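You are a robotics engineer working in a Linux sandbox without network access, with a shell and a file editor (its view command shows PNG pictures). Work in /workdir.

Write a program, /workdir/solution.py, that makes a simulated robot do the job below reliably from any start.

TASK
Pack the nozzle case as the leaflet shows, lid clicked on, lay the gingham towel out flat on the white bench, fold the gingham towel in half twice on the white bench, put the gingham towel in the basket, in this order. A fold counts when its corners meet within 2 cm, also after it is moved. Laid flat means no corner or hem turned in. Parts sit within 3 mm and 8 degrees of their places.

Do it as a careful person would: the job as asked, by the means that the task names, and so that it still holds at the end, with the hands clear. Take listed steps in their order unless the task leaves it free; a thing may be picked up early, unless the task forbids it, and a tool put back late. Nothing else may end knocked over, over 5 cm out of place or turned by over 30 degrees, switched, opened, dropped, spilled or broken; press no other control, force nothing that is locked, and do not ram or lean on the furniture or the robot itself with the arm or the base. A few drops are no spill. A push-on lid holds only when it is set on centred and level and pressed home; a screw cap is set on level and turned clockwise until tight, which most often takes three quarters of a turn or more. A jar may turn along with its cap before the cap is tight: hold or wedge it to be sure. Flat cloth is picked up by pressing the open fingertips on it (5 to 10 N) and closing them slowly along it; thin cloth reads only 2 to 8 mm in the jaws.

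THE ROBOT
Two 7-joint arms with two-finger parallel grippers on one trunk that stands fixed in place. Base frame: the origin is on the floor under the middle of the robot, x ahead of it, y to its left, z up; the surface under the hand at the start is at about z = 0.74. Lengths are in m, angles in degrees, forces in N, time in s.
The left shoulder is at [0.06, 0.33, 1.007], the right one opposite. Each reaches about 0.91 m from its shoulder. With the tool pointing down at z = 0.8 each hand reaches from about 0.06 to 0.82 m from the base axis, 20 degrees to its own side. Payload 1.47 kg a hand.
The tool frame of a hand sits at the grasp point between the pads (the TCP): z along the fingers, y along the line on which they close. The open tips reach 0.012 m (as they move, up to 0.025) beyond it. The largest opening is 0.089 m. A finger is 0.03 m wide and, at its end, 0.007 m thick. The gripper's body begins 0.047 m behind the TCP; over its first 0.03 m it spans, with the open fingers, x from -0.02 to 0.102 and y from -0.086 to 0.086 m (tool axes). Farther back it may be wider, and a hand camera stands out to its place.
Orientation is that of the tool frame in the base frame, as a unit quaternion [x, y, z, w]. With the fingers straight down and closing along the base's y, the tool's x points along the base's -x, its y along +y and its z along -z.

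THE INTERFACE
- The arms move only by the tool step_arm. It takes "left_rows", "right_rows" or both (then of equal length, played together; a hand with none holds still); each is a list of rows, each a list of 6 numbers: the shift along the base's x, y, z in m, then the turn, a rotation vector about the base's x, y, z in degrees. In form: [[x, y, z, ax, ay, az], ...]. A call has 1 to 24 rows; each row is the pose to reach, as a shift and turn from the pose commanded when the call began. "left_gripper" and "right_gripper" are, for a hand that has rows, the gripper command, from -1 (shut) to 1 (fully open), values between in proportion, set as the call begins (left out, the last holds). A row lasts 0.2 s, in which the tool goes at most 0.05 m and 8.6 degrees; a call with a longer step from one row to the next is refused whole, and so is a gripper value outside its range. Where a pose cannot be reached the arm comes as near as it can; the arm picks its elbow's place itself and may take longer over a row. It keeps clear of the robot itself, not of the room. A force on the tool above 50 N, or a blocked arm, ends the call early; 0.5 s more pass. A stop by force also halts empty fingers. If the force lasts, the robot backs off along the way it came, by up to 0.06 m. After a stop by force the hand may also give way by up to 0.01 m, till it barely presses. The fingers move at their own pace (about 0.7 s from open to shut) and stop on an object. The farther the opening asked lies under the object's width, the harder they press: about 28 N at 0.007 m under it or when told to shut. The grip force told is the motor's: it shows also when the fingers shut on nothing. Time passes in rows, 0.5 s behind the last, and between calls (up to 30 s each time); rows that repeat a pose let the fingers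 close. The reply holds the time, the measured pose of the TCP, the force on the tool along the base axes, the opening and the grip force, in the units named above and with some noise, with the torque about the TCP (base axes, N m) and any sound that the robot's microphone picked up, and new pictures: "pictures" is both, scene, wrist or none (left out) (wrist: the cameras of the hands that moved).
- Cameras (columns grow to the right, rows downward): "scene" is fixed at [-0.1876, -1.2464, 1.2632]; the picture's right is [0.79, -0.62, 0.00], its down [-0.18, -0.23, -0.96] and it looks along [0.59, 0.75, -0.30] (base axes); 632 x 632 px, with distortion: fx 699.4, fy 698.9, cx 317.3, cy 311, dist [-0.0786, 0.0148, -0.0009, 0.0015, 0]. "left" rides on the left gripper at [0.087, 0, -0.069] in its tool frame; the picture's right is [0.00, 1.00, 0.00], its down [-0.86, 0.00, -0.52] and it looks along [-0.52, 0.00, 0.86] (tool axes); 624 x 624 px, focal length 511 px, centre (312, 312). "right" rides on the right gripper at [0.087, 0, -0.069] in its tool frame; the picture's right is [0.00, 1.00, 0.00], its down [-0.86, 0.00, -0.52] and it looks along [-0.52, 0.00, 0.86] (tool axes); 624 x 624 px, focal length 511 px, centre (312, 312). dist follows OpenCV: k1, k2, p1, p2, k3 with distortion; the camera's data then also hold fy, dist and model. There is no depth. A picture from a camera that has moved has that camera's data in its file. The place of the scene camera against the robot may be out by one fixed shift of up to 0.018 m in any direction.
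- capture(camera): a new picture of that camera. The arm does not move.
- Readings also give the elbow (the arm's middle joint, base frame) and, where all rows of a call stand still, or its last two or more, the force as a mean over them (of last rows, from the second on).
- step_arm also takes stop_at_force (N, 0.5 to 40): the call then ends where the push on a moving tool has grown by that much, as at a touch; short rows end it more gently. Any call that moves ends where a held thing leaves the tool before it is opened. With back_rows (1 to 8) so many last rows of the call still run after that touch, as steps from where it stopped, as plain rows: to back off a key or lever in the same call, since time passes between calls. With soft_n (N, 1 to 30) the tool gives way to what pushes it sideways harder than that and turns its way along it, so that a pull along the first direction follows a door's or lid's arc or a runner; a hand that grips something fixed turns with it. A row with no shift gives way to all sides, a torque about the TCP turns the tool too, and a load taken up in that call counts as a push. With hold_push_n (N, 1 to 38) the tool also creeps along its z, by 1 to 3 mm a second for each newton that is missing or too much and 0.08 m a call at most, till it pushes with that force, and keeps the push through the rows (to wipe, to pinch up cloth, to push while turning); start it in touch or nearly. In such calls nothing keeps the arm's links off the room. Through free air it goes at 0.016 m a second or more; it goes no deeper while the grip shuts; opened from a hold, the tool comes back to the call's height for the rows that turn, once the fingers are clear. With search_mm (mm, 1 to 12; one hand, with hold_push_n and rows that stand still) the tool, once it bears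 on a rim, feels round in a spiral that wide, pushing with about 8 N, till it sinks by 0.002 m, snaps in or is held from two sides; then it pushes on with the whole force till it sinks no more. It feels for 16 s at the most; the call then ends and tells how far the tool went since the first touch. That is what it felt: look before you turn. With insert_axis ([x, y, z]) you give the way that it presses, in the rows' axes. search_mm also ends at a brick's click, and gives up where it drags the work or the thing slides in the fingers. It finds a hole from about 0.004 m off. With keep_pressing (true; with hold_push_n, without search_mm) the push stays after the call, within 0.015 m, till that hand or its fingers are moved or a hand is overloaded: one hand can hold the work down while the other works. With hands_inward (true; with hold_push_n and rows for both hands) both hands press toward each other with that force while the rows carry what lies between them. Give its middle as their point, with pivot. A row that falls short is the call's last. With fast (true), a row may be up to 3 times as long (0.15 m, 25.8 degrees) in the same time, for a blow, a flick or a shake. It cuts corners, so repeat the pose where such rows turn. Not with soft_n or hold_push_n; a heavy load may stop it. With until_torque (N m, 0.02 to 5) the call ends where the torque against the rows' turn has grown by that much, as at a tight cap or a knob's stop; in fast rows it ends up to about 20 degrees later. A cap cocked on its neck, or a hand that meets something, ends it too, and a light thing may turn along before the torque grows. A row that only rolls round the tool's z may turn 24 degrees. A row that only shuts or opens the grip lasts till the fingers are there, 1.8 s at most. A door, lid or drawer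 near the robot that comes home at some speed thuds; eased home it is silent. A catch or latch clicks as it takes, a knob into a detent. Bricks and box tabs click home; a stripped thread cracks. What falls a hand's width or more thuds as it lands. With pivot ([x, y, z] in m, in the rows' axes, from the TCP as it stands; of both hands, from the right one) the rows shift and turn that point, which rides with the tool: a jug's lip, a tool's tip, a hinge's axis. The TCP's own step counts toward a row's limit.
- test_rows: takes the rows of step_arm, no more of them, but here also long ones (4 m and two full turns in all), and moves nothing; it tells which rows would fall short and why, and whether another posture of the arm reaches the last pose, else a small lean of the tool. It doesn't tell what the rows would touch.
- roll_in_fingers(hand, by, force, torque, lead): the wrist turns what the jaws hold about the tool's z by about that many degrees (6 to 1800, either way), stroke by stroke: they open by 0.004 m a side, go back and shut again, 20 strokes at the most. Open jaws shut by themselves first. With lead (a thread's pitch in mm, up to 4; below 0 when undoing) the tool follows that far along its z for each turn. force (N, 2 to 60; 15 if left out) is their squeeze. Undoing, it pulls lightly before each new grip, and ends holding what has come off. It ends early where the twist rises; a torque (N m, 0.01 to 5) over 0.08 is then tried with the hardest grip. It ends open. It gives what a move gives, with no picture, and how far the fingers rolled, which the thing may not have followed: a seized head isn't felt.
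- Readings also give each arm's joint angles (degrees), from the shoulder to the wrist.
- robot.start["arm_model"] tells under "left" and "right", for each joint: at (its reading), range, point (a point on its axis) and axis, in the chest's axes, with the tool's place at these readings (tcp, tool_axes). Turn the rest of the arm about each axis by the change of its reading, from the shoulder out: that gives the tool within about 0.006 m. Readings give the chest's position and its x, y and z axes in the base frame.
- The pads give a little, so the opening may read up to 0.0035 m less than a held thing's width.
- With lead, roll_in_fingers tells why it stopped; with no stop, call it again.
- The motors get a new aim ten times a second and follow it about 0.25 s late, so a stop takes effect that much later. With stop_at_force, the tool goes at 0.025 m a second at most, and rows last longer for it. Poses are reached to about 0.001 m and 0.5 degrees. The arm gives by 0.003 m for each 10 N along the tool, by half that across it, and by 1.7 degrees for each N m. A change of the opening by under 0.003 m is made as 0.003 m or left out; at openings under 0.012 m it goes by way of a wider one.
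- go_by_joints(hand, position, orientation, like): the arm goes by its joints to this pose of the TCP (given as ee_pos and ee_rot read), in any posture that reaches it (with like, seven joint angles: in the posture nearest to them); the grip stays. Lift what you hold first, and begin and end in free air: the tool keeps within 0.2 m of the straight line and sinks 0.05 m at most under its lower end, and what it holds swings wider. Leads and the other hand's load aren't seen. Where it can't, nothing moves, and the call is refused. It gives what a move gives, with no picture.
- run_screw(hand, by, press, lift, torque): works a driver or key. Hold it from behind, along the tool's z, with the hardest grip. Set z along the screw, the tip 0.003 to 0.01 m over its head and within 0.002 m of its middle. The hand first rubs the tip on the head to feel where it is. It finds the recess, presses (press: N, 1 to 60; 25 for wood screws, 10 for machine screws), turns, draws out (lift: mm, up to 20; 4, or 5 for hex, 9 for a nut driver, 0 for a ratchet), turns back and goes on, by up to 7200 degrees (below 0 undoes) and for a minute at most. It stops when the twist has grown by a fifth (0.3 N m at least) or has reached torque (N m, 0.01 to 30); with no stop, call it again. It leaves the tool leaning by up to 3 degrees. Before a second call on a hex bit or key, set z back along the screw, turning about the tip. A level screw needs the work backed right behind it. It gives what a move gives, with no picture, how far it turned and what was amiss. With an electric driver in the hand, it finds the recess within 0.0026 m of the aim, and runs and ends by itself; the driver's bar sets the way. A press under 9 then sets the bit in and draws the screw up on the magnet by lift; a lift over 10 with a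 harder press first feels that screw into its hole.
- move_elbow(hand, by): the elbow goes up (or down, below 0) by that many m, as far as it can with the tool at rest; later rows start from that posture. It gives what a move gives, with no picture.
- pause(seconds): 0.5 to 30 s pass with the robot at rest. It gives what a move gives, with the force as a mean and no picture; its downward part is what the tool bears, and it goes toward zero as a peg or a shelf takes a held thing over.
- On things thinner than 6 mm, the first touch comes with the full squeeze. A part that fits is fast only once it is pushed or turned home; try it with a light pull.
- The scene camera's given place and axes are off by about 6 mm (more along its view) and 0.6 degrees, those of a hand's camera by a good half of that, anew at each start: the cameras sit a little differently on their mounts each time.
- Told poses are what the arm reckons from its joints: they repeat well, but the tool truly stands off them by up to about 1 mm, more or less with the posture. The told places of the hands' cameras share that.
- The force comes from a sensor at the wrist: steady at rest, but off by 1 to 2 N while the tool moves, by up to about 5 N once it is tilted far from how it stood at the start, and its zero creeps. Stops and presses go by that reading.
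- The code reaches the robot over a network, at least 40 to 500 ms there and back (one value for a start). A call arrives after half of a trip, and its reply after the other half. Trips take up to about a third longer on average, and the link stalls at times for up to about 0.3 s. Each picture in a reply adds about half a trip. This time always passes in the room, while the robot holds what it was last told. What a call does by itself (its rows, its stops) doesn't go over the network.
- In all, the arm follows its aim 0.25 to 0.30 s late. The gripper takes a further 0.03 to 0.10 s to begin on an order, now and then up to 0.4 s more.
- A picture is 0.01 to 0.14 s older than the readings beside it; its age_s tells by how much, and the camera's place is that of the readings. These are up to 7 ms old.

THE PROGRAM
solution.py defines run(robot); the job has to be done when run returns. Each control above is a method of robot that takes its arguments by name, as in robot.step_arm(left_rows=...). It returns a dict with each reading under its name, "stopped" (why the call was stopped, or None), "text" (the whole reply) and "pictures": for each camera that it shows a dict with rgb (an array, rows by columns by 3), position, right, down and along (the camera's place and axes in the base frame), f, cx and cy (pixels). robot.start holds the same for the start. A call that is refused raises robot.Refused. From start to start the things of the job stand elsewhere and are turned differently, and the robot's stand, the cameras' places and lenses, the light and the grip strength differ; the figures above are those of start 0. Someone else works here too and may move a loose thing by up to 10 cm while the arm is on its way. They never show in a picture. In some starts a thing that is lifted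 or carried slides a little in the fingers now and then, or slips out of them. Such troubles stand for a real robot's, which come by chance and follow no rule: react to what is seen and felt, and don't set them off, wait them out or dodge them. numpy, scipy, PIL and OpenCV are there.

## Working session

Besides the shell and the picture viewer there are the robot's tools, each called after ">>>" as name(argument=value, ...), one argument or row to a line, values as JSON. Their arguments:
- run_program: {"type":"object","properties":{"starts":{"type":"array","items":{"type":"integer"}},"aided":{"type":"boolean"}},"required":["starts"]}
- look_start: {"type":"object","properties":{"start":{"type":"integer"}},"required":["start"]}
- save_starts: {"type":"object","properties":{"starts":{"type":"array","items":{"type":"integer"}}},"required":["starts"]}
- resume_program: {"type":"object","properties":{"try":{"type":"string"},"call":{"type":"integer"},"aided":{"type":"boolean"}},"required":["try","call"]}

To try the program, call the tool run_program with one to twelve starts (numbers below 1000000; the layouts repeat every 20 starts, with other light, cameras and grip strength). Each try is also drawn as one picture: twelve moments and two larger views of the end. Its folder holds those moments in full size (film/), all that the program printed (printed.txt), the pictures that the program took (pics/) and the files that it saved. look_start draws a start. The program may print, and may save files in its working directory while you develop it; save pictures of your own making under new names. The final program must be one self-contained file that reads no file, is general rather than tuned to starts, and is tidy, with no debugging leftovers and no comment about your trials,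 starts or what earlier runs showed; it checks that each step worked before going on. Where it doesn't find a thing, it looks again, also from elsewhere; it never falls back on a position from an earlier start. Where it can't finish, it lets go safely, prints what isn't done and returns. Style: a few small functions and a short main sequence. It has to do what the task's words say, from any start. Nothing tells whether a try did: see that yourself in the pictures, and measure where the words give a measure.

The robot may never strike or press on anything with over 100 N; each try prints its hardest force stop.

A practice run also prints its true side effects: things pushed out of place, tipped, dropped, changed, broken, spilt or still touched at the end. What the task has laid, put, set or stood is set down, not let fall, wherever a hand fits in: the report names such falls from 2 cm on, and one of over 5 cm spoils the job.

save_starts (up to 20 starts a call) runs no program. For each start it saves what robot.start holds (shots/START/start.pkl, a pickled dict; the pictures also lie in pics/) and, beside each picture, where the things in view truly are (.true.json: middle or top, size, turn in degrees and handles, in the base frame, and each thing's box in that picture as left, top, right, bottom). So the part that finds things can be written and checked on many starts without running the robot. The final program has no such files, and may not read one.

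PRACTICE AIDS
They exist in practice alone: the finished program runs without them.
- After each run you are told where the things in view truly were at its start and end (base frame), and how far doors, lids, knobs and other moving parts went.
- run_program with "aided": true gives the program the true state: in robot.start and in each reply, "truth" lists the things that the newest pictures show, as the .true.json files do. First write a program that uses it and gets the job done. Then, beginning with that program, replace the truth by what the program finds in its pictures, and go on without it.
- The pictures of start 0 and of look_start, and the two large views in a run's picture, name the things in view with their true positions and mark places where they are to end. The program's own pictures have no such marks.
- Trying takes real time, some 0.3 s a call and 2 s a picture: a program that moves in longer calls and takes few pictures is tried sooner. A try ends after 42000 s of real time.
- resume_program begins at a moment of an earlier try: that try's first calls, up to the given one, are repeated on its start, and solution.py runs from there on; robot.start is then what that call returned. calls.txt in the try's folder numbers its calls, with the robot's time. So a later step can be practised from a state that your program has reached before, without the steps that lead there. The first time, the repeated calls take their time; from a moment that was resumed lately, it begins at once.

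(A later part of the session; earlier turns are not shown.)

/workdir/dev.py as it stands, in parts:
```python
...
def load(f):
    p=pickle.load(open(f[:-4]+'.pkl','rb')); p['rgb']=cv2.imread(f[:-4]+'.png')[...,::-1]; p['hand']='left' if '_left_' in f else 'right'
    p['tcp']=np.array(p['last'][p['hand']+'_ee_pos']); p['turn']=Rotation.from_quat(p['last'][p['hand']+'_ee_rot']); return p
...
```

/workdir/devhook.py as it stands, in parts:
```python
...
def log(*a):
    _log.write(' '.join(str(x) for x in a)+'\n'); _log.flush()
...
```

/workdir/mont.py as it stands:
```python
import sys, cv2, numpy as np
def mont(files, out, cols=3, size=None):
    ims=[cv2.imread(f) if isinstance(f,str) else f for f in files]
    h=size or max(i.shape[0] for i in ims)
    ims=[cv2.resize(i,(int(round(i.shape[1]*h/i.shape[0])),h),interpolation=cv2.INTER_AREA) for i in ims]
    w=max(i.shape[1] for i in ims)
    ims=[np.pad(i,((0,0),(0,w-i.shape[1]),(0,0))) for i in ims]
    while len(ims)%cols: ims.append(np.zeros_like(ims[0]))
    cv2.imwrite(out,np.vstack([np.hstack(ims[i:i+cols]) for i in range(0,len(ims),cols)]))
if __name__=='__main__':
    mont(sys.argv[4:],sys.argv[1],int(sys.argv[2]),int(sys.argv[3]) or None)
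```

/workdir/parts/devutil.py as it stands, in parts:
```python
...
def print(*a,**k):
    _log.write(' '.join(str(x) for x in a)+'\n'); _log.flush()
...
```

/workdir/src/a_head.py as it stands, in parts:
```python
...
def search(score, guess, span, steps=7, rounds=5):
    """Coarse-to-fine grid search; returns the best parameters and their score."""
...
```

```bash
cd /workdir && cat t_zoom.py t_ear.py; python3 t_ear.py 024 | cut -c1-250; ls runs/024_start901 | grep png | tr '\n' ' '
```

```text
import sys,glob,pickle,cv2,numpy as np
from mont import mont
# out cols files... : crop scene pictures around the towel
def crop(f,size=400):
    p=pickle.load(open(f[:-4]+'.pkl','rb')); im=cv2.imread(f)
    t=[t for t in p['truth'] or [] if t['name']=='gingham towel']
    P=np.array(t[0]['own_corners']+[p['last'][h+'_ee_pos'] for h in ('left','right') if p['last'][h+'_opening']<0.02])
    q=(P-p['position'])@np.array([p['right'],p['down'],p['along']]).T; q=p['f']*q[:,:2]/q[:,2:]+[p['cx'],p['cy']]
    c=(q.max(0)+q.min(0))/2; h=(q.max(0)-q.min(0)).max()/2+22; s=size/(2*h)
    im=cv2.warpAffine(im,np.array([[s,0,size/2-s*c[0]],[0,s,size/2-s*c[1]]]),(size,size),flags=cv2.INTER_CUBIC)
    im=np.clip(im*(215/np.percentile(im,95)),0,255).astype(np.uint8)
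    cv2.putText(im,f.split('/')[1][-3:]+' '+f.split('_')[-1][:-4],(4,size-8),0,0.6,(255,0,0),2); return im
if __name__=='__main__': mont([crop(f) for f in sys.argv[3:]],sys.argv[1],int(sys.argv[2]))
import re,sys,ast,glob,numpy as np
for d in sorted(glob.glob(f'runs/{sys.argv[1]}_*')):
    out=[];C=None
    for l in open(d+'/log.txt'):
        m=re.search(r'TRUE towel (\[\[.*\]\]) top (\S+)',l)
        if m: C=np.array(ast.literal_eval(m[1]))*1000
        if l.startswith('STATE') and ('spread' in l or 'wiped' in l): out.append(l.split()[1][-4:]+'z'+','.join('%d'%(z-740) for z in C[:,2])+(' L%d,%d'%(np.linalg.norm((C[0]-C[3])[:2]),np.linalg.norm((C[1]-C[2])[:2])) if 'wiped' in l else ''))
    print(d[-3:],*out)
901 adf1z1,2,2,16 adn1z1,1,1,16 ipedz1,1,1,16 L282,285 dn-1z1,1,1,26 ipedz1,1,1,20 L304,315 ipedz1,1,1,20 L302,314
902 adf1z1,2,11,16 adn1z1,1,1,16 ipedz1,1,1,16 L311,314
904 adf1z1,2,1,16 adn1z1,9,1,17 ipedz1,6,1,17 L311,315
906 adf1z1,2,1,14 adn1z1,2,1,14 ipedz1,1,1,14 L314,314
907 adf1z1,1,4,18 adn1z1,1,1,18 dn-1z1,1,1,26 ipedz1,1,1,24 L305,313 ipedz1,1,1,24 L305,312 adn1z1,1,1,19 ipedz1,1,1,19 L301,313 ipedz1,1,1,19 L299,314 dn-1z1,1,1,24 ipedz1,1,1,13 L312,314 ipedz1,1,1,14 L312,313
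910 adf1z1,2,1,16 adn1z1,1,1,17 ipedz1,1,1,17 L310,300 dn-1z1,4,4,25 ipedz1,1,1,17 L309,306 ipedz1,1,2,17 L310,306 adn1z1,6,3,16 ipedz1,1,12,16 L309,306 dn-1z1,7,1,24 ipedz1,1,1,16 L312,302 ipedz1,1,1,16 L296,302 adn1z1,7,1,11 adn1z1,6,1,12 ipedz1,1,
911 adf1z1,2,21,17 adn1z1,2,1,17 ipedz1,1,1,17 L313,314
912 adf1z1,2,10,15 adn1z1,1,1,16 ipedz1,1,1,16 L311,312
913 adf1z1,1,9,16 adn1z1,1,4,16 missz1,1,4,16 L310,310 adn1z1,1,4,16
914 adf1z1,3,10,15 adn1z1,8,1,16 ipedz1,5,1,16 L311,316
916 adf1z1,2,5,16 adn1z1,1,2,17 dn-1z1,1,5,26 ipedz1,1,3,14 L315,315
918 adf1z1,1,19,25 adn1z1,1,1,10 ipedz1,1,1,9 L313,315
001_right_look_around.png 002_right_look_around.png 003_right_pick_nozzle.png 004_right_look_around.png 005_right_pick_nozzle.png 006_right_seat_nozzle.png 007_right_look_around.png 008_right_pick_nozzle.png 009_right_seat_nozzle.png 010_right_look_around.png 011_right_pick_nozzle.png 012_right_seat_nozzle.png 013_right_look_around.png 014_right_pick_nozzle.png 015_right_seat_nozzle.png 016_right_look_around.png 017_right_pick_nozzle.png 018_right_seat_nozzle.png 019_right_look_around.png 020_right_pick_nozzle.png 021_right_seat_nozzle.png 022_right_look_around.png 023_right_pick_nozzle.png 024_right_seat_nozzle.png 025_right_look_around.png 026_right_pick_nozzle.png 027_right_seat_nozzle.png 028_right_look_around.png 029_right_look_around.png 030_right_look_around.png 031_right_close_lid.png 032_right_align_lid.png 033_left_overview.png 034_left_overview.png 035_left_overview.png 036_left_overview.png 037_left_overview.png 038_left_overview.png 039_left_overview.png 040_left_overview.png 041_left_overview.png 042_left_overview.png 043_left_overview.png 044_scene_pinched1.png 045_scene_hang1.png 046_scene_laid1.png 047_left_overview.png 048_scene_pinched2.png 049_scene_hang2.png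 050_scene_laid2.png 051_left_overview.png 052_left_look_around.png 053_left_overview.png 054_scene_pinched3.png 055_scene_hang3.png 056_scene_hang3.png 057_left_look_around.png 058_left_overview.png 059_left_look_around.png 060_left_look_around.png 061_left_look_around.png film.png 
```

```bash
cd /workdir && python3 t_zoom.py v/a.png 3 runs/024_start901/0*scene_{pinched1,hang1,laid1}.png runs/024_start911/0*scene_{pinched1,hang1,laid1}.png runs/024_start914/0*scene_{pinched1,hang1,laid1}.png runs/024_start916/0*scene_{pinched2,hang2,laid2}.png; for s in 901 911 914 902 904 912 916 906 907 918; do echo $s; grep -B4 "STEP fold_once" runs/024_start$s/log.txt | grep TRUE | tail -1;  done; for s in 901 911 916; do echo $s; awk '/STEP fold_once/{p=1} p' runs/024_start$s/log.txt | grep -A1 -E "^SCENE" | grep -v "^--" | head -12 | paste - - | cut -c1-200; done
```

```text
901
911
914
902
904
912
916
906
907
918
901
SCENE 044_scene_pinched1	     TRUE towel [[0.337, 0.285, 0.741], [0.313, -0.154, 0.742], [0.627, -0.177, 0.741], [0.634, 0.245, 0.751]] top 0.756 open 0.92
SCENE 045_scene_hang1	     TRUE towel [[0.65, -0.155, 0.761], [0.668, -0.148, 0.773], [0.665, 0.165, 0.772], [0.652, 0.143, 0.779]] top 0.994 open 0.1
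SCENE 046_scene_laid1	     TRUE towel [[0.597, -0.158, 0.741], [0.598, -0.15, 0.744], [0.595, 0.166, 0.744], [0.578, 0.141, 0.741]] top 0.763 open 0.5
SCENE 048_scene_pinched2	     TRUE towel [[0.603, -0.137, 0.741], [0.604, -0.127, 0.744], [0.603, 0.142, 0.747], [0.584, 0.121, 0.741]] top 0.763 open 0.46
SCENE 049_scene_hang2	     TRUE towel [[0.616, -0.191, 0.769], [0.623, -0.19, 0.792], [0.615, -0.153, 0.766], [0.597, -0.178, 0.777]] top 0.919 open 0.07
SCENE 050_scene_laid2	     TRUE towel [[0.613, -0.072, 0.751], [0.62, -0.052, 0.751], [0.618, -0.055, 0.747], [0.593, -0.053, 0.747]] top 0.769 open 0.26
911
SCENE 039_scene_pinched1	     TRUE towel [[0.272, 0.294, 0.741], [0.268, -0.145, 0.743], [0.583, -0.15, 0.741], [0.585, 0.283, 0.757]] top 0.76 open 0.92
SCENE 040_scene_hang1	     TRUE towel [[0.617, -0.159, 0.762], [0.622, -0.151, 0.773], [0.646, 0.155, 0.777], [0.588, 0.145, 0.768]] top 0.995 open 0.09
SCENE 041_scene_laid1	     TRUE towel [[0.548, -0.162, 0.741], [0.548, -0.153, 0.744], [0.542, 0.162, 0.748], [0.534, 0.139, 0.741]] top 0.763 open 0.5
SCENE 043_scene_pinched2	     TRUE towel [[0.551, -0.141, 0.741], [0.552, -0.129, 0.744], [0.55, 0.138, 0.745], [0.539, 0.119, 0.741]] top 0.763 open 0.46
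SCENE 044_scene_hang2	     TRUE towel [[0.566, -0.174, 0.768], [0.574, -0.172, 0.797], [0.56, -0.133, 0.768], [0.551, -0.164, 0.776]] top 0.916 open 0.07
SCENE 045_scene_laid2	     TRUE towel [[0.557, -0.062, 0.763], [0.568, -0.041, 0.762], [0.549, -0.028, 0.752], [0.544, -0.049, 0.759]] top 0.774 open 0.26
916
SCENE 040_scene_pinched1	     TRUE towel [[0.397, 0.191, 0.741], [0.398, -0.251, 0.741], [0.712, -0.251, 0.741], [0.712, 0.182, 0.747]] top 0.758 open 0.92
SCENE 041_scene_hang1	     TRUE towel [[0.691, 0.155, 0.773], [0.693, 0.151, 0.762], [0.677, -0.156, 0.762], [0.704, -0.158, 0.777]] top 0.995 open 0.08
SCENE 042_scene_laid1	     TRUE towel [[0.629, 0.155, 0.744], [0.631, 0.154, 0.742], [0.626, -0.162, 0.742], [0.621, -0.16, 0.751]] top 0.763 open 0.5
SCENE 044_scene_pinched2	     TRUE towel [[0.634, 0.135, 0.743], [0.631, 0.144, 0.744], [0.621, -0.154, 0.743], [0.62, -0.143, 0.751]] top 0.762 open 0.47
SCENE 045_scene_hang2	     TRUE towel [[0.658, -0.253, 0.766], [0.546, -0.149, 0.758], [0.595, -0.222, 0.745], [0.658, -0.283, 0.781]] top 0.919 open 0.14
SCENE 046_scene_laid2	     TRUE towel [[0.658, -0.15, 0.742], [0.545, -0.082, 0.741], [0.579, -0.183, 0.745], [0.652, -0.153, 0.746]] top 0.777 open 0.28
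```

View /workdir/v/a.png

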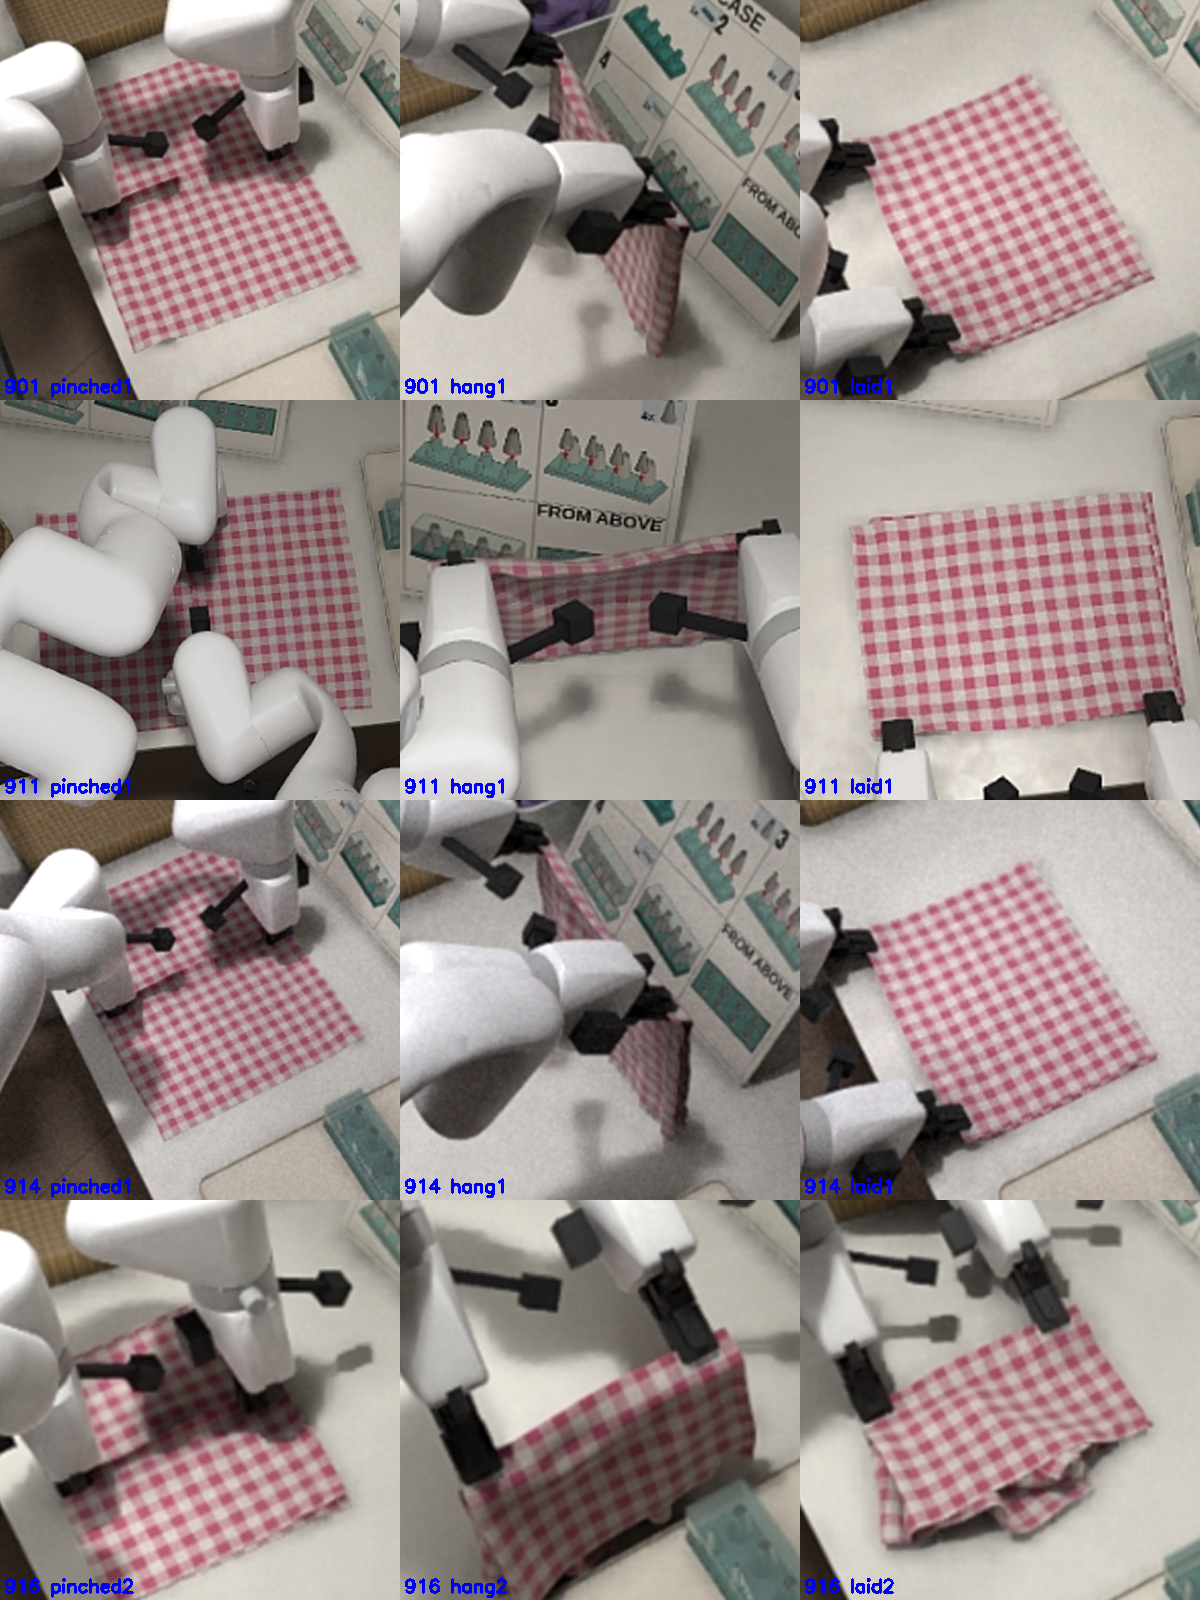

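```bash
cd /workdir && echo 916; awk '/STEP fold_again/{p=1} p' runs/024_start916/log.txt | grep -v "^  > [tc]" | cut -c1-215 | sed -n 3,20p; for s in 902 911; do echo "== $s"; grep -B4 "MISS fold_again" runs/024_start$s/log.txt | cut -c1-230; done; echo == 904;  grep -B5 "MISS fold_once" runs/024_start904/log.txt | cut -c1-260; echo == 913;  grep -B9 -m1 "MISS iron" runs/024_start913/log.txt | cut -c1-260
```

```text
916
    445.9 l[0.5959, -0.0002, 0.8499]y180 F[0.2, -0.7, 0.2] o50.1 e[0.26, 0.23, 1.21] r[0.4097, -0.0004, 0.8506]y180 F[0.3, 0.4, 0.0] o50.1 e[0.13, -0.25, 1.28] w0.050  
  > weave_shift (  [ 0.5957 -0.001 ]) = [ 0.001 -0.001]
  > weave_shift (  [ 0.4092 -0.0009]) = [0.001 0.   ]
    449.2 l[0.5972, -0.0015, 0.8163]y180 F[0.1, -0.7, 0.0] o50.1 e[0.26, 0.22, 1.2] r[0.4101, -0.0007, 0.8166]y180 F[0.1, 0.5, 0.2] o50.1 e[0.15, -0.24, 1.28]   
    451.8 l[0.5978, -0.0022, 0.7696]y180 F[0.0, -0.7, 0.3] o50.1 e[0.28, 0.22, 1.18] r[0.4108, -0.0013, 0.7698]y180 F[0.0, 0.5, 0.4] o50.1 e[0.16, -0.22, 1.26]  {'stop_at_force': 4} 
    453.0 l[0.5985, -0.0027, 0.7647]y180 F[-1.5, 0.1, 6.1] o50.1 e[0.28, 0.22, 1.17] r[0.4118, 0.0001, 0.7646]y180 F[-1.4, -0.7, 8.9] o50.4 e[0.17, -0.21, 1.26]  {'hold_push_n': 8} 
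    454.2 l[0.5993, -0.0034, 0.7663]y180 F[-0.4, 0.1, 9.2] o37.2 e[0.28, 0.22, 1.17] r[0.4125, 0.0008, 0.7662]y180 F[0.0, 0.2, 9.2] o37.2 e[0.17, -0.21, 1.26] w0.038 {'hold_push_n': 8} 
    455.4 l[0.5999, -0.004, 0.767]y180 F[-0.2, -0.1, 8.7] o26.0 e[0.28, 0.22, 1.18] r[0.4128, 0.0004, 0.7671]y180 F[0.0, -0.3, 9.0] o25.2 e[0.17, -0.21, 1.26] w0.026 {'hold_push_n': 8} 
    456.6 l[0.5997, -0.0031, 0.7671]y180 F[0.0, -0.5, 7.2] o12.7 e[0.28, 0.22, 1.17] r[0.4125, 0.0005, 0.7672]y180 F[0.5, -0.5, 8.2] o14.0 e[0.17, -0.21, 1.26] w0.014 {'hold_push_n': 8} 
    462.4 l[0.5993, -0.0031, 0.7667]y180 F[0.1, -0.8, 7.0] o4.4 e[0.28, 0.22, 1.17] r[0.4124, 0.0009, 0.7668]y180 F[0.5, 0.5, 8.1] o4.4 e[0.17, -0.21, 1.26] w0.000 {'hold_push_n': 8} 
SCENE 044_scene_pinched2
     TRUE towel [[0.634, 0.135, 0.743], [0.631, 0.144, 0.744], [0.621, -0.154, 0.743], [0.62, -0.143, 0.751]] top 0.762 open 0.47
    465.1 l[0.5947, -0.0011, 0.9284]y180 F[0.0, -0.7, -0.1] o2.3 e[0.24, 0.23, 1.22] r[0.4085, -0.003, 0.9307]y180 F[-0.1, 0.3, 0.0] o4.4 e[0.11, -0.28, 1.3]   
    467.9 l[0.6292, -0.2287, 0.9212]y180 F[-0.8, -0.5, -0.5] o2.3 e[0.32, 0.23, 1.12] r[0.4426, -0.2336, 0.9209]y180 F[-0.1, 0.4, 0.0] o4.0 e[0.12, -0.29, 1.29]   
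SCENE 045_scene_hang2
     TRUE towel [[0.658, -0.253, 0.766], [0.546, -0.149, 0.758], [0.595, -0.222, 0.745], [0.658, -0.283, 0.781]] top 0.919 open 0.14
    471.3 l[0.629, 0.005, 0.7698]y180 F[-0.9, -0.3, -0.2] o2.3 e[0.33, 0.38, 1.12] r[0.4428, 0.0014, 0.7711]y180 F[0.1, 0.4, 0.6] o4.0 e[0.21, -0.13, 1.17]   
SCENE 046_scene_laid2
== 902
SCENE 047_scene_laid2
     TRUE towel [[0.611, -0.12, 0.741], [0.606, -0.127, 0.741], [0.606, -0.131, 0.752], [0.603, -0.122, 0.758]] top 0.773 open 0.25
    436.5 l[0.5815, 0.0304, 0.7806]y179 F[0.2, -5.7, 6.2] o18.5 e[0.31, 0.44, 1.12] r[0.394, 0.031, 0.7714]y180 F[-0.4, -0.2, -0.2] o20.4 e[0.2, -0.15, 1.2] w0.020  
    439.7 l[0.5825, 0.0744, 0.8093]y180 F[-0.1, -1.2, -1.3] o19.6 e[0.29, 0.35, 1.2] r[0.3942, 0.0431, 0.8385]y180 F[-0.2, 0.0, -0.1] o20.4 e[0.18, -0.16, 1.22]   
MISS fold_again a pose was out of reach
== 911
SCENE 045_scene_laid2
     TRUE towel [[0.557, -0.062, 0.763], [0.568, -0.041, 0.762], [0.549, -0.028, 0.752], [0.544, -0.049, 0.759]] top 0.774 open 0.26
    459.8 l[0.5281, 0.0977, 0.7793]y180 F[-0.5, -4.6, 10.0] o18.0 e[0.28, 0.38, 1.2] r[0.3446, 0.1037, 0.7707]y180 F[0.5, 0.2, -0.3] o19.4 e[0.18, -0.08, 1.1] w0.020  
    461.1 l[0.53, 0.1445, 0.8116]y181 F[0.1, -0.3, 0.5] o20.2 e[0.26, 0.4, 1.22] r[0.3442, 0.1215, 0.8337]y180 F[0.4, 0.1, -0.1] o19.4 e[0.18, -0.08, 1.12]   
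MISS fold_again a pose was out of reach
== 904
SCENE 042_scene_laid1
     TRUE towel [[0.548, 0.155, 0.743], [0.551, 0.156, 0.741], [0.549, -0.161, 0.746], [0.544, -0.155, 0.752]] top 0.763 open 0.51
    410.3 r[0.3077, -0.1282, 0.7698]y270 F[0.8, -0.6, -0.4] o20.0 e[0.11, -0.27, 1.29] l[0.3075, 0.1288, 0.7696]y90 F[0.8, -0.3, -0.1] o20.4 e[0.1, 0.27, 1.3] w0.020  
    411.4 r[0.2877, -0.1291, 0.8279]y270 F[0.7, -0.9, -1.1] o20.4 e[-0.04, -0.33, 1.29] l[0.2876, 0.1281, 0.8285]y90 F[0.7, -0.3, -0.6] o20.4 e[-0.01, 0.35, 1.3]   
    413.9 r[0.3061, -0.172, 0.8605]y270 F[0.2, -0.4, -0.5] o20.4 e[-0.06, -0.43, 1.26] l[0.3062, 0.1733, 0.8592]y90 F[0.6, -0.1, -0.3] o20.4 e[-0.06, 0.43, 1.26]   STOP stopped in row 5 (left hand): the arm was blocked (forearm on something outside); the comma
MISS fold_once stopped in row 5 (left hand): the arm was blocked (forearm on something outside); the commanded pose is now the measured one
== 913
     TRUE towel [[0.227, 0.22, 0.741], [0.229, -0.246, 0.741], [0.535, -0.258, 0.744], [0.534, 0.213, 0.756]] top 0.756 open 0.99
    345.6 l[0.4398, 0.1339, 0.9505]y180 F[-0.1, 0.2, 0.6] o88.8 e[0.08, 0.33, 1.3]   
STATE spreadn1 [463, 301, 473, 311] [4, 10, 5, 3] 0.992
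    349.9 l[0.2872, 0.1927, 0.8161]y90 F[-0.2, 0.3, 0.5] o0.0 e[0.03, 0.42, 1.29] r[0.2887, -0.2123, 0.8164]y270 F[0.4, 0.8, 0.0] o0.0 e[-0.04, -0.32, 1.29] w0.000  
    352.8 l[0.288, 0.1915, 0.7695]y90 F[-0.1, 0.5, 0.5] o0.0 e[0.07, 0.37, 1.3] r[0.2891, -0.2109, 0.7693]y270 F[0.3, 0.9, -0.1] o0.0 e[0.03, -0.31, 1.3]  {'stop_at_force': 4} 
  > touch_down ( {l:[ 0.2873  0.1916  0.745  90.2475  0.      0.    ] r:[  0.289   -0.2114   0.745  270.2475   0.       0.    ]}) = True
    356.3 l[0.227, 0.2123, 0.7687]y90 F[-0.1, 0.2, 0.6] o0.0 e[0.02, 0.43, 1.29] r[0.2296, -0.2326, 0.769]y270 F[0.4, -0.1, -0.3] o0.0 e[0.03, -0.52, 1.23]   
    358.0 l[0.2287, 0.2112, 0.7657]y90 F[-0.4, 2.8, 15.6] o0.0 e[0.02, 0.42, 1.29] r[0.2312, -0.2318, 0.766]y270 F[0.6, 1.5, 5.6] o0.0 e[0.04, -0.51, 1.24]  {'hold_push_n': 8} 
    360.7 l[0.2286, 0.2163, 0.8231]y90 F[-0.3, 0.2, 0.9] o0.0 e[-0.04, 0.48, 1.24] r[0.2303, -0.2326, 0.8221]y270 F[0.2, 0.6, -0.2] o0.0 e[-0.01, -0.57, 1.17]   STOP stopped in row 2 (left hand): the arm was blocked (forearm on something outside); the commande
MISS iron stopped in row 2 (left hand): the arm was blocked (forearm on something outside); the commanded pose is now the measured one
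```

```bash
cd /workdir && cat > t_ear2.py <<'E'
import re,sys,ast,glob,numpy as np
# corner heights and how far each own corner lies inside the square its neighbours span
for d in sorted(glob.glob(f'runs/{sys.argv[1]}_*')):
    out=[];C=None
    for l in open(d+'/log.txt'):
        m=re.search(r'TRUE towel (\[\[.*\]\]) top (\S+)',l)
        if m: C=np.array(ast.literal_eval(m[1]))*1000
        if l.startswith('STEP fold_once'): break
        if l.startswith('STATE') and l.split()[1] in('wiped','flat'):
            b=re.findall(r'\[(.*?)\]',l)[1].replace(' ','')
            s=l.split()[1][0]+' z'+','.join('%d'%(z-740) for z in C[:,2])+' b'+b+' L%d,%d'%(np.linalg.norm((C[0]-C[3])[:2]),np.linalg.norm((C[3]-C[2])[:2]))
            out.append(s)
    print(d[-3:],' | '.join(out[-4:]))
E
python3 t_ear2.py 024; python3 - <<'E'
import pickle,numpy as np
L=pickle.load(open('/workdir/layouts.pkl','rb'))
for n in range(20):
    l=L[n]; f=l['front']; m=(l['tray']+l['basket'])/2; h=abs(l['tray']-l['basket'])/2
    print(n,'f%.2f m%.3f h%.3f'%(f,m,h),'rho_right_far %.3f'%np.hypot(f+.31-.06,m+.33),'wall~%.2f'%(l['basket']+.113+.147), {k:np.round(v,3) for k,v in l.items() if k not in('front','tray','basket')})
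E
```

```text
901 w z1,1,1,20 b4,4,4,6 L304,461 | w z1,1,1,20 b5,4,4,7 L302,460 | f z1,3,1,11 b4,3,5,14 L296,452 | f z1,3,1,11 b3,3,4,14 L296,452
902 w z1,1,1,16 b3,4,5,2 L311,467 | f z1,1,1,6 b3,5,5,11 L309,467 | f z1,1,1,6 b3,5,5,12 L309,467
904 w z1,6,1,17 b3,2,6,3 L311,467 | f z1,6,1,5 b3,1,5,11 L308,468 | f z1,6,1,5 b2,1,5,11 L308,468
906 w z1,1,1,14 b1,6,5,1 L314,473 | f z1,1,1,1 b3,6,4,5 L311,474 | f z1,1,1,1 b3,6,4,6 L311,474
907 w z1,1,1,13 b2,3,3,3 L312,471 | w z1,1,1,14 b3,4,5,3 L312,471 | f z1,1,1,5 b2,3,4,10 L312,469 | f z1,1,1,5 b2,3,4,10 L312,469
910 w z1,2,1,13 b1,18,7,7 L282,466 | f z1,5,1,4 b5,15,7,18 L289,458 | w z1,3,1,16 b6,20,17,8 L307,422 | f z1,3,1,16 b6,20,16,8 L307,422
911 w z1,1,1,17 b1,4,6,2 L313,468 | f z1,3,1,17 b2,4,6,2 L311,466 | f z1,3,1,17 b2,4,7,1 L311,466
912 w z1,1,1,16 b2,6,5,2 L311,470 | f z1,1,1,9 b3,6,4,6 L311,468 | f z1,1,1,9 b3,6,4,4 L311,468
913 
914 w z1,5,1,16 b3,1,5,2 L311,468 | f z1,2,4,7 b2,2,5,7 L309,467 | f z1,2,4,7 b2,2,6,7 L309,467
916 w z1,1,3,14 b2,4,5,2 L315,468 | f z1,1,2,7 b2,4,4,6 L313,468 | f z1,1,2,7 b2,4,5,6 L313,468
918 w z1,1,1,9 b2,5,4,2 L313,472 | f z1,2,1,2 b7,3,6,3 L306,470 | f z1,2,1,2 b7,4,5,3 L306,470Traceback (most recent call last):
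  File "<stdin>", line 5, in <module>
    return _wrapfunc(a, 'round', decimals=decimals, out=out)
    return _wrapit(obj, method, *args, **kwds)
    result = getattr(arr, method)(*args, **kwds)
TypeError: unsupported operand type(s) for *: 'dict' and 'float'
```

```bash
cd /workdir && python3 - <<'E'
import pickle,numpy as np
L=pickle.load(open('/workdir/layouts.pkl','rb'))
print(L[0].keys())
for n in range(20):
    l=L[n]; f=l['front']; m=(l['tray']+l['basket'])/2; h=abs(l['tray']-l['basket'])/2
    print(n,'f%.2f m%.3f h%.3f'%(f,m,h),'rho_right_far %.3f'%np.hypot(f+.31-.06,m+.33),'wall~%.2f'%(l['basket']+.113+.147))
E
for s in 911 901 910; do echo $s; grep -n -m1 -B14 "STATE flat" runs/024_start$s/log.txt | cut -c1-200 | head -12; done
```

```text
dict_keys(['front', 'tray', 'basket', 'by', 'B', 'all'])
0 f0.26 m0.068 h0.278 rho_right_far 0.644 wall~0.61
1 f0.31 m0.050 h0.290 rho_right_far 0.673 wall~0.60
2 f0.31 m0.000 h0.252 rho_right_far 0.647 wall~0.51
3 f0.26 m0.000 h0.285 rho_right_far 0.604 wall~0.55
4 f0.26 m-0.053 h0.278 rho_right_far 0.577 wall~0.49
5 f0.31 m-0.010 h0.275 rho_right_far 0.641 wall~0.52
6 f0.26 m0.174 h0.273 rho_right_far 0.714 wall~0.71
7 f0.26 m0.118 h0.250 rho_right_far 0.676 wall~0.63
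8 f0.26 m0.086 h0.271 rho_right_far 0.655 wall~0.62
9 f0.31 m0.002 h0.270 rho_right_far 0.647 wall~0.53
10 f0.31 m0.071 h0.246 rho_right_far 0.686 wall~0.58
11 f0.26 m0.064 h0.249 rho_right_far 0.642 wall~0.57
12 f0.36 m0.009 h0.257 rho_right_far 0.694 wall~0.53
13 f0.21 m-0.014 h0.265 rho_right_far 0.555 wall~0.51
14 f0.41 m0.095 h0.280 rho_right_far 0.781 wall~0.63
15 f0.26 m0.093 h0.278 rho_right_far 0.659 wall~0.63
16 f0.36 m-0.037 h0.248 rho_right_far 0.673 wall~0.47
17 f0.31 m0.080 h0.252 rho_right_far 0.691 wall~0.59
18 f0.21 m0.133 h0.275 rho_right_far 0.650 wall~0.67
19 f0.26 m0.099 h0.284 rho_right_far 0.664 wall~0.64
911
334-  > corner_shift ( [0.2756 0.3088] 135.0000) = [-0.003  -0.0022]
335-  > corner_shift ( [ 0.2756 -0.1612] -135.0000) = [-0.0017 -0.001 ]
336-    352.9 l[0.2892, 0.2898, 0.8164]y45 F[-0.1, 0.0, 0.1] o43.9 e[-0.04, 0.43, 1.27] r[0.291, -0.1446, 0.8164]y315 F[0.6, 0.1, 0.0] o43.6 e[0.0, -0.31, 1.3]   
337-    355.6 l[0.2898, 0.2898, 0.7695]y45 F[0.3, 0.2, 0.2] o43.9 e[0.02, 0.39, 1.3] r[0.2908, -0.1454, 0.7695]y315 F[0.0, 0.0, -0.1] o43.6 e[0.06, -0.3, 1.3]  {'stop_at_force': 4} 
338-  > touch_down ( {l:[ 0.2896  0.2897  0.745  45.      0.      0.    ] r:[  0.2909  -0.1452   0.745  315.       0.       0.    ]}) = True
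339-    356.9 l[0.2907, 0.2896, 0.7649]y45 F[-1.0, 0.1, 6.1] o43.9 e[0.03, 0.39, 1.3] r[0.2916, -0.1446, 0.7651]y315 F[-1.0, -0.8, 6.4] o43.9 e[0.07, -0.3, 1.3] w0.044 {'hold_push_n': 6} 
340-    358.6 l[0.2915, 0.2894, 0.7664]y45 F[0.3, 0.2, 5.0] o32.0 e[0.03, 0.39, 1.3] r[0.2919, -0.1444, 0.7663]y315 F[-1.2, -0.3, 7.3] o33.1 e[0.07, -0.3, 1.3] w0.034 {'hold_push_n': 6} 
341-    360.2 l[0.2917, 0.2892, 0.7667]y45 F[0.9, -0.3, 7.4] o22.0 e[0.03, 0.39, 1.3] r[0.2923, -0.144, 0.7667]y315 F[0.0, 0.6, 6.3] o23.8 e[0.07, -0.3, 1.3] w0.024 {'hold_push_n': 6} 
342-    361.7 l[0.2909, 0.2891, 0.7648]y45 F[-1.2, 0.3, 6.7] o44.3 e[0.03, 0.39, 1.3] r[0.2911, -0.1453, 0.7652]y315 F[0.1, 0.2, 5.4] o43.6 e[0.07, -0.3, 1.3] w0.044 {'hold_push_n': 6} 
343-    363.9 l[0.2885, 0.2904, 0.8477]y45 F[0.4, -0.1, 0.1] o43.9 e[-0.07, 0.44, 1.25] r[0.2897, -0.1452, 0.8465]y315 F[0.1, 0.0, -0.4] o43.6 e[-0.03, -0.33, 1.29]   
344-    368.6 l[0.3186, 0.0665, 1.1957]y180 F[0.5, 0.0, 0.1] o88.9 e[-0.12, 0.31, 1.24] r[0.4007, -0.3932, 0.9206]y180 F[0.2, 0.1, -0.1] o88.9 e[0.02, -0.27, 1.29] w0.089  
345-LOOK 037_left_overview t= 371.1 real=2161 mountq 0.91
901
334-  > corner_shift ( [0.3336 0.2871] 134.6358) = [ 0.0076 -0.0027]
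335-  > corner_shift ( [ 0.3306 -0.1849] -135.3642) = [ 0.0094 -0.0026]
336-    338.7 l[0.3576, 0.2675, 0.8165]y45 F[0.0, -0.4, -0.1] o44.4 e[0.03, 0.34, 1.3] r[0.3577, -0.1705, 0.816]y315 F[0.1, 0.0, -0.1] o43.6 e[0.06, -0.31, 1.3]   
337-    341.3 l[0.3583, 0.2674, 0.7694]y45 F[-0.1, -0.3, -0.1] o44.4 e[0.09, 0.33, 1.3] r[0.3562, -0.1705, 0.7696]y315 F[0.2, 0.2, 0.0] o43.6 e[0.11, -0.3, 1.3]  {'stop_at_force': 4} 
338-  > touch_down ( {l:[ 0.358   0.2674  0.745  44.6358  0.      0.    ] r:[  0.3571  -0.1706   0.745  314.6358   0.       0.    ]}) = True
339-    342.5 l[0.3598, 0.267, 0.7651]y45 F[-1.1, 0.2, 6.5] o44.8 e[0.09, 0.32, 1.3] r[0.3572, -0.1699, 0.7653]y315 F[-1.5, 0.0, 7.4] o44.0 e[0.11, -0.3, 1.3] w0.044 {'hold_push_n': 6} 
340-    344.1 l[0.3607, 0.2666, 0.7662]y45 F[0.6, 0.1, 6.4] o32.8 e[0.09, 0.32, 1.3] r[0.3585, -0.17, 0.7666]y314 F[0.6, 1.2, 6.0] o32.8 e[0.11, -0.3, 1.3] w0.034 {'hold_push_n': 6} 
341-    345.4 l[0.3604, 0.2658, 0.7668]y44 F[1.0, -1.7, 5.4] o23.2 e[0.09, 0.32, 1.3] r[0.3592, -0.1688, 0.7671]y315 F[0.8, 2.8, 5.4] o23.2 e[0.11, -0.3, 1.3] w0.024 {'hold_push_n': 6} 
342-    347.0 l[0.3589, 0.2669, 0.7653]y45 F[-0.8, -0.3, 5.3] o44.4 e[0.09, 0.32, 1.3] r[0.3576, -0.1707, 0.765]y315 F[-0.2, -0.2, 7.1] o44.8 e[0.11, -0.3, 1.3] w0.044 {'hold_push_n': 6} 
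343-    348.1 l[0.3567, 0.2678, 0.8467]y45 F[0.0, -0.4, -0.4] o44.4 e[0.0, 0.34, 1.3] r[0.3562, -0.1706, 0.8471]y314 F[0.0, 0.5, -0.2] o44.4 e[0.03, -0.32, 1.3]   
344-    352.7 l[0.3682, 0.051, 1.1961]y180 F[-0.1, -0.3, -0.1] o88.8 e[-0.1, 0.25, 1.24] r[0.4167, -0.409, 0.9199]y180 F[0.0, 0.2, 0.0] o88.8 e[0.03, -0.31, 1.3] w0.089  
345-LOOK 038_left_overview t= 354.9 real=2145 mountq 0.92
910
320-     TRUE towel [[0.297, 0.277, 0.741], [0.295, -0.188, 0.741], [0.595, -0.183, 0.741], [0.607, 0.256, 0.757]] top 0.768 open 0.95
321-    408.9 l[0.4968, 0.2229, 0.9507]y180 F[0.3, -0.3, -0.2] o88.8 e[0.1, 0.32, 1.3]   
322-STATE wiped [465, 296, 441, 317] [2, 30, 9, 3] 0.968
323-    412.2 l[0.5956, 0.2448, 0.8495]y132 F[0.3, -0.3, -0.3] o44.0 e[0.22, 0.32, 1.26] r[0.575, -0.1605, 0.8489]y222 F[0.0, 1.0, 0.2] o43.5 e[0.19, -0.24, 1.26] w0.044  
324-  > corner_shift ( [0.6126 0.2609] 42.1376) = [-0.0079 -0.0011]
325-  > corner_shift ( [ 0.5906 -0.1791] -47.8624) = [-0.0046 -0.0014]
326-    415.7 l[0.5878, 0.245, 0.8175]y132 F[-0.1, -0.3, -0.4] o44.0 e[0.22, 0.32, 1.25] r[0.5693, -0.1632, 0.8168]y222 F[0.3, 0.7, 0.3] o43.5 e[0.2, -0.23, 1.25]   
327-    418.5 l[0.5865, 0.2436, 0.7822]y132 F[0.3, -0.3, -0.1] o44.0 e[0.24, 0.32, 1.24] r[0.5704, -0.1626, 0.7843]y222 F[0.6, 0.7, 0.5] o43.5 e[0.21, -0.22, 1.24]  {'stop_at_force': 4} STOP stopped i
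328-  > touch_down ( {l:[  0.587    0.2437   0.745  132.1376   0.       0.    ] r:[  0.5699  -0.1627   0.745  222.1376   0.       0.    ]}) = False
329-    420.2 l[0.5864, 0.2442, 0.85]y132 F[0.3, -0.2, -0.5] o44.0 e[0.21, 0.32, 1.26] r[0.5696, -0.1624, 0.85]y222 F[0.4, 0.7, 0.0] o43.5 e[0.19, -0.24, 1.26]   
330-    424.0 l[0.3694, 0.0734, 1.195]y180 F[0.0, -0.7, 0.0] o88.3 e[-0.09, 0.3, 1.26] r[0.4175, -0.387, 0.9196]y180 F[0.4, 0.5, 0.4] o88.3 e[0.01, -0.4, 1.29] w0.089  
331-LOOK 038_left_overview t= 426.9 real=2366 mountq 0.93
```

```bash
cd /workdir && grep -B1 "touch_down.*False" runs/024_*/log.txt | grep -v "^--" | grep -v "> touch_down" | cut -c14-330; echo; grep -c "touch_down" runs/024_*/log.txt | tr '\n' ' '; echo; grep -h "stop_at_force': 4} STOP" runs/024_*/log.txt | grep "l\[" | cut -c1-330 | head -20; grep -n -m1 -A16 "STATE wiped" runs/024_start911/log.txt | cut -c1-230
```

```text
t910/log.txt-    418.5 l[0.5865, 0.2436, 0.7822]y132 F[0.3, -0.3, -0.1] o44.0 e[0.24, 0.32, 1.24] r[0.5704, -0.1626, 0.7843]y222 F[0.6, 0.7, 0.5] o43.5 e[0.21, -0.22, 1.24]  {'stop_at_force': 4} STOP stopped in row 9 (right hand): the force on the tool changed by as much as was asked; the commanded pose now l
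t910/log.txt-    1291.1 l[0.6076, 0.2369, 0.7845]y129 F[0.4, 0.6, 0.1] o44.4 e[0.25, 0.3, 1.23] r[0.5774, -0.1569, 0.7847]y220 F[0.2, 0.5, 0.8] o44.4 e[0.26, -0.35, 1.23]  {'stop_at_force': 4} STOP stopped in row 9 (right hand): the force on the tool changed by as much as was asked; the commanded pose now l
t911/log.txt-    346.2 l[0.5642, 0.2894, 0.8085]y134 F[-1.1, 0.4, 2.8] o43.9 e[0.2, 0.27, 1.26] r[0.5656, -0.1454, 0.808]y224 F[0.2, 0.1, -0.1] o43.6 e[0.23, -0.31, 1.25]  {'stop_at_force': 4} STOP stopped in row 4 (left hand): the force on the tool changed by as much as was asked; the commanded pose now li

runs/024_start901/log.txt:13 runs/024_start902/log.txt:7 runs/024_start904/log.txt:7 runs/024_start906/log.txt:6 runs/024_start907/log.txt:16 runs/024_start910/log.txt:35 runs/024_start911/log.txt:14 runs/024_start912/log.txt:8 runs/024_start913/log.txt:5 runs/024_start914/log.txt:8 runs/024_start916/log.txt:8 runs/024_start918/log.txt:6 
    589.6 l[0.5675, 0.3303, 0.7695]y130 F[-0.5, 0.6, 0.2] o43.6 e[0.23, 0.29, 1.25] r[0.5416, -0.1111, 0.7712]y221 F[-0.1, 0.3, 0.6] o43.6 e[0.24, -0.28, 1.24]  {'stop_at_force': 4} STOP stopped in row 10 (right hand): the force on the tool changed by as much as was asked; the commanded pose now 
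    418.5 l[0.5865, 0.2436, 0.7822]y132 F[0.3, -0.3, -0.1] o44.0 e[0.24, 0.32, 1.24] r[0.5704, -0.1626, 0.7843]y222 F[0.6, 0.7, 0.5] o43.5 e[0.21, -0.22, 1.24]  {'stop_at_force': 4} STOP stopped in row 9 (right hand): the force on the tool changed by as much as was asked; the commanded pose now l
    650.6 l[0.6122, 0.2654, 0.7717]y132 F[0.4, 0.0, -0.5] o44.0 e[0.26, 0.33, 1.23] r[0.5925, -0.1724, 0.773]y222 F[0.4, 0.7, 1.1] o44.0 e[0.25, -0.28, 1.23]  {'stop_at_force': 4} STOP stopped in row 10 (right hand): the force on the tool changed by as much as was asked; the commanded pose now 
    785.8 l[0.6175, 0.2773, 0.7691]y130 F[1.0, -0.3, -0.3] o43.5 e[0.26, 0.32, 1.23] r[0.5894, -0.1572, 0.7715]y220 F[0.4, 1.6, 1.2] o44.4 e[0.26, -0.3, 1.23]  {'stop_at_force': 4} STOP stopped in row 10 (right hand): the force on the tool changed by as much as was asked; the commanded pose now 
    939.0 l[0.6112, 0.2768, 0.7706]y133 F[0.7, -0.1, -0.4] o44.0 e[0.25, 0.28, 1.23] r[0.6003, -0.1581, 0.7716]y222 F[0.4, 0.9, 0.9] o43.5 e[0.26, -0.3, 1.22]  {'stop_at_force': 4} STOP stopped in row 10 (right hand): the force on the tool changed by as much as was asked; the commanded pose now 
    1081.7 l[0.6215, 0.2814, 0.7713]y131 F[0.4, -0.3, -0.2] o43.5 e[0.26, 0.3, 1.22] r[0.5991, -0.1524, 0.7715]y221 F[0.3, 1.0, 1.1] o44.0 e[0.27, -0.32, 1.21]  {'stop_at_force': 4} STOP stopped in row 10 (right hand): the force on the tool changed by as much as was asked; the commanded pose now 
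    1180.0 l[0.5995, 0.2821, 0.7705]y133 F[0.6, 0.3, 0.0] o44.4 e[0.25, 0.31, 1.24] r[0.589, -0.1533, 0.7715]y223 F[-0.1, 0.9, 1.1] o43.5 e[0.27, -0.32, 1.22]  {'stop_at_force': 4} STOP stopped in row 10 (right hand): the force on the tool changed by as much as was asked; the commanded pose now 
    1291.1 l[0.6076, 0.2369, 0.7845]y129 F[0.4, 0.6, 0.1] o44.4 e[0.25, 0.3, 1.23] r[0.5774, -0.1569, 0.7847]y220 F[0.2, 0.5, 0.8] o44.4 e[0.26, -0.35, 1.23]  {'stop_at_force': 4} STOP stopped in row 9 (right hand): the force on the tool changed by as much as was asked; the commanded pose now l
    346.2 l[0.5642, 0.2894, 0.8085]y134 F[-1.1, 0.4, 2.8] o43.9 e[0.2, 0.27, 1.26] r[0.5656, -0.1454, 0.808]y224 F[0.2, 0.1, -0.1] o43.6 e[0.23, -0.31, 1.25]  {'stop_at_force': 4} STOP stopped in row 4 (left hand): the force on the tool changed by as much as was asked; the commanded pose now li
325:STATE wiped [470, 308, 471, 316] [1, 4, 6, 2] 1.000
326-    342.5 l[0.5744, 0.2911, 0.8492]y134 F[0.2, 0.0, 0.3] o43.9 e[0.19, 0.28, 1.27] r[0.5676, -0.1454, 0.8495]y224 F[0.5, 0.0, 0.2] o43.6 e[0.22, -0.31, 1.26] w0.044  
327-  > corner_shift ( [0.5916 0.3078] 44.0269) = [-0.0097 -0.0023]
328-  > corner_shift ( [ 0.5836 -0.1632] -45.9731) = [-0.0009  0.0004]
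329-    344.7 l[0.564, 0.2892, 0.817]y134 F[0.2, -0.1, 0.3] o43.9 e[0.2, 0.27, 1.26] r[0.5657, -0.1451, 0.8165]y224 F[0.0, 0.2, -0.2] o43.6 e[0.23, -0.31, 1.25]   
330-    346.2 l[0.5642, 0.2894, 0.8085]y134 F[-1.1, 0.4, 2.8] o43.9 e[0.2, 0.27, 1.26] r[0.5656, -0.1454, 0.808]y224 F[0.2, 0.1, -0.1] o43.6 e[0.23, -0.31, 1.25]  {'stop_at_force': 4} STOP stopped in row 4 (left hand): the force o
331-  > touch_down ( {l:[  0.5647   0.2888   0.745  134.0269   0.       0.    ] r:[  0.5661  -0.1455   0.745  224.0269   0.       0.    ]}) = False
332-    347.1 l[0.5648, 0.2884, 0.8493]y134 F[0.1, -0.2, 0.1] o43.9 e[0.19, 0.28, 1.27] r[0.5663, -0.1461, 0.8505]y224 F[0.3, 0.0, -0.4] o43.6 e[0.22, -0.31, 1.26]   
333-    350.8 l[0.2925, 0.2917, 0.8501]y45 F[0.2, 0.0, 0.2] o43.9 e[-0.07, 0.44, 1.25] r[0.293, -0.1439, 0.8492]y315 F[0.8, 0.2, -0.1] o43.6 e[-0.03, -0.32, 1.29] w0.044  
334-  > corner_shift ( [0.2756 0.3088] 135.0000) = [-0.003  -0.0022]
335-  > corner_shift ( [ 0.2756 -0.1612] -135.0000) = [-0.0017 -0.001 ]
336-    352.9 l[0.2892, 0.2898, 0.8164]y45 F[-0.1, 0.0, 0.1] o43.9 e[-0.04, 0.43, 1.27] r[0.291, -0.1446, 0.8164]y315 F[0.6, 0.1, 0.0] o43.6 e[0.0, -0.31, 1.3]   
337-    355.6 l[0.2898, 0.2898, 0.7695]y45 F[0.3, 0.2, 0.2] o43.9 e[0.02, 0.39, 1.3] r[0.2908, -0.1454, 0.7695]y315 F[0.0, 0.0, -0.1] o43.6 e[0.06, -0.3, 1.3]  {'stop_at_force': 4} 
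338-  > touch_down ( {l:[ 0.2896  0.2897  0.745  45.      0.      0.    ] r:[  0.2909  -0.1452   0.745  315.       0.       0.    ]}) = True
339-    356.9 l[0.2907, 0.2896, 0.7649]y45 F[-1.0, 0.1, 6.1] o43.9 e[0.03, 0.39, 1.3] r[0.2916, -0.1446, 0.7651]y315 F[-1.0, -0.8, 6.4] o43.9 e[0.07, -0.3, 1.3] w0.044 {'hold_push_n': 6} 
340-    358.6 l[0.2915, 0.2894, 0.7664]y45 F[0.3, 0.2, 5.0] o32.0 e[0.03, 0.39, 1.3] r[0.2919, -0.1444, 0.7663]y315 F[-1.2, -0.3, 7.3] o33.1 e[0.07, -0.3, 1.3] w0.034 {'hold_push_n': 6} 
341-    360.2 l[0.2917, 0.2892, 0.7667]y45 F[0.9, -0.3, 7.4] o22.0 e[0.03, 0.39, 1.3] r[0.2923, -0.144, 0.7667]y315 F[0.0, 0.6, 6.3] o23.8 e[0.07, -0.3, 1.3] w0.024 {'hold_push_n': 6} 
```

```bash
cd /workdir && ls runs/024_start910/*left_overview.png | head -12 | tr '\n' ' '; python3 mont.py v/a.png 3 520 $(ls runs/024_start910/*left_overview.png | sed -n '4p;5p;6p;7p;8p;9p'); grep -E "free_bench" runs/024_start910/log.txt | tail -1;  grep -E "TRUE towel" runs/024_start910/log.txt | sed -n 2,8p
```

```text
runs/024_start910/033_left_overview.png runs/024_start910/034_left_overview.png runs/024_start910/035_left_overview.png runs/024_start910/036_left_overview.png runs/024_start910/037_left_overview.png runs/024_start910/038_left_overview.png runs/024_start910/039_left_overview.png runs/024_start910/040_left_overview.png runs/024_start910/041_left_overview.png runs/024_start910/042_left_overview.png runs/024_start910/043_left_overview.png runs/024_start910/044_left_overview.png   > free_bench () = (0.2975 0.0733 0.2430)
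     TRUE towel [[0.361, 0.314, 0.741], [0.399, -0.139, 0.742], [0.704, -0.108, 0.741], [0.672, 0.303, 0.756]] top 0.77 open 0.91
     TRUE towel [[0.324, 0.306, 0.741], [0.326, -0.152, 0.741], [0.631, -0.173, 0.741], [0.635, 0.294, 0.757]] top 0.757 open 0.98
     TRUE towel [[0.297, 0.277, 0.741], [0.295, -0.188, 0.741], [0.595, -0.183, 0.741], [0.607, 0.256, 0.757]] top 0.768 open 0.95
     TRUE towel [[0.297, 0.277, 0.741], [0.295, -0.188, 0.741], [0.595, -0.183, 0.741], [0.608, 0.256, 0.756]] top 0.768 open 0.95
     TRUE towel [[0.336, 0.302, 0.741], [0.344, -0.165, 0.744], [0.649, -0.167, 0.744], [0.636, 0.276, 0.765]] top 0.765 open 0.97
     TRUE towel [[0.345, 0.305, 0.741], [0.326, -0.161, 0.741], [0.632, -0.184, 0.741], [0.653, 0.274, 0.757]] top 0.757 open 0.99
     TRUE towel [[0.33, 0.316, 0.741], [0.309, -0.149, 0.741], [0.614, -0.179, 0.742], [0.639, 0.283, 0.757]] top 0.757 open 0.99
```

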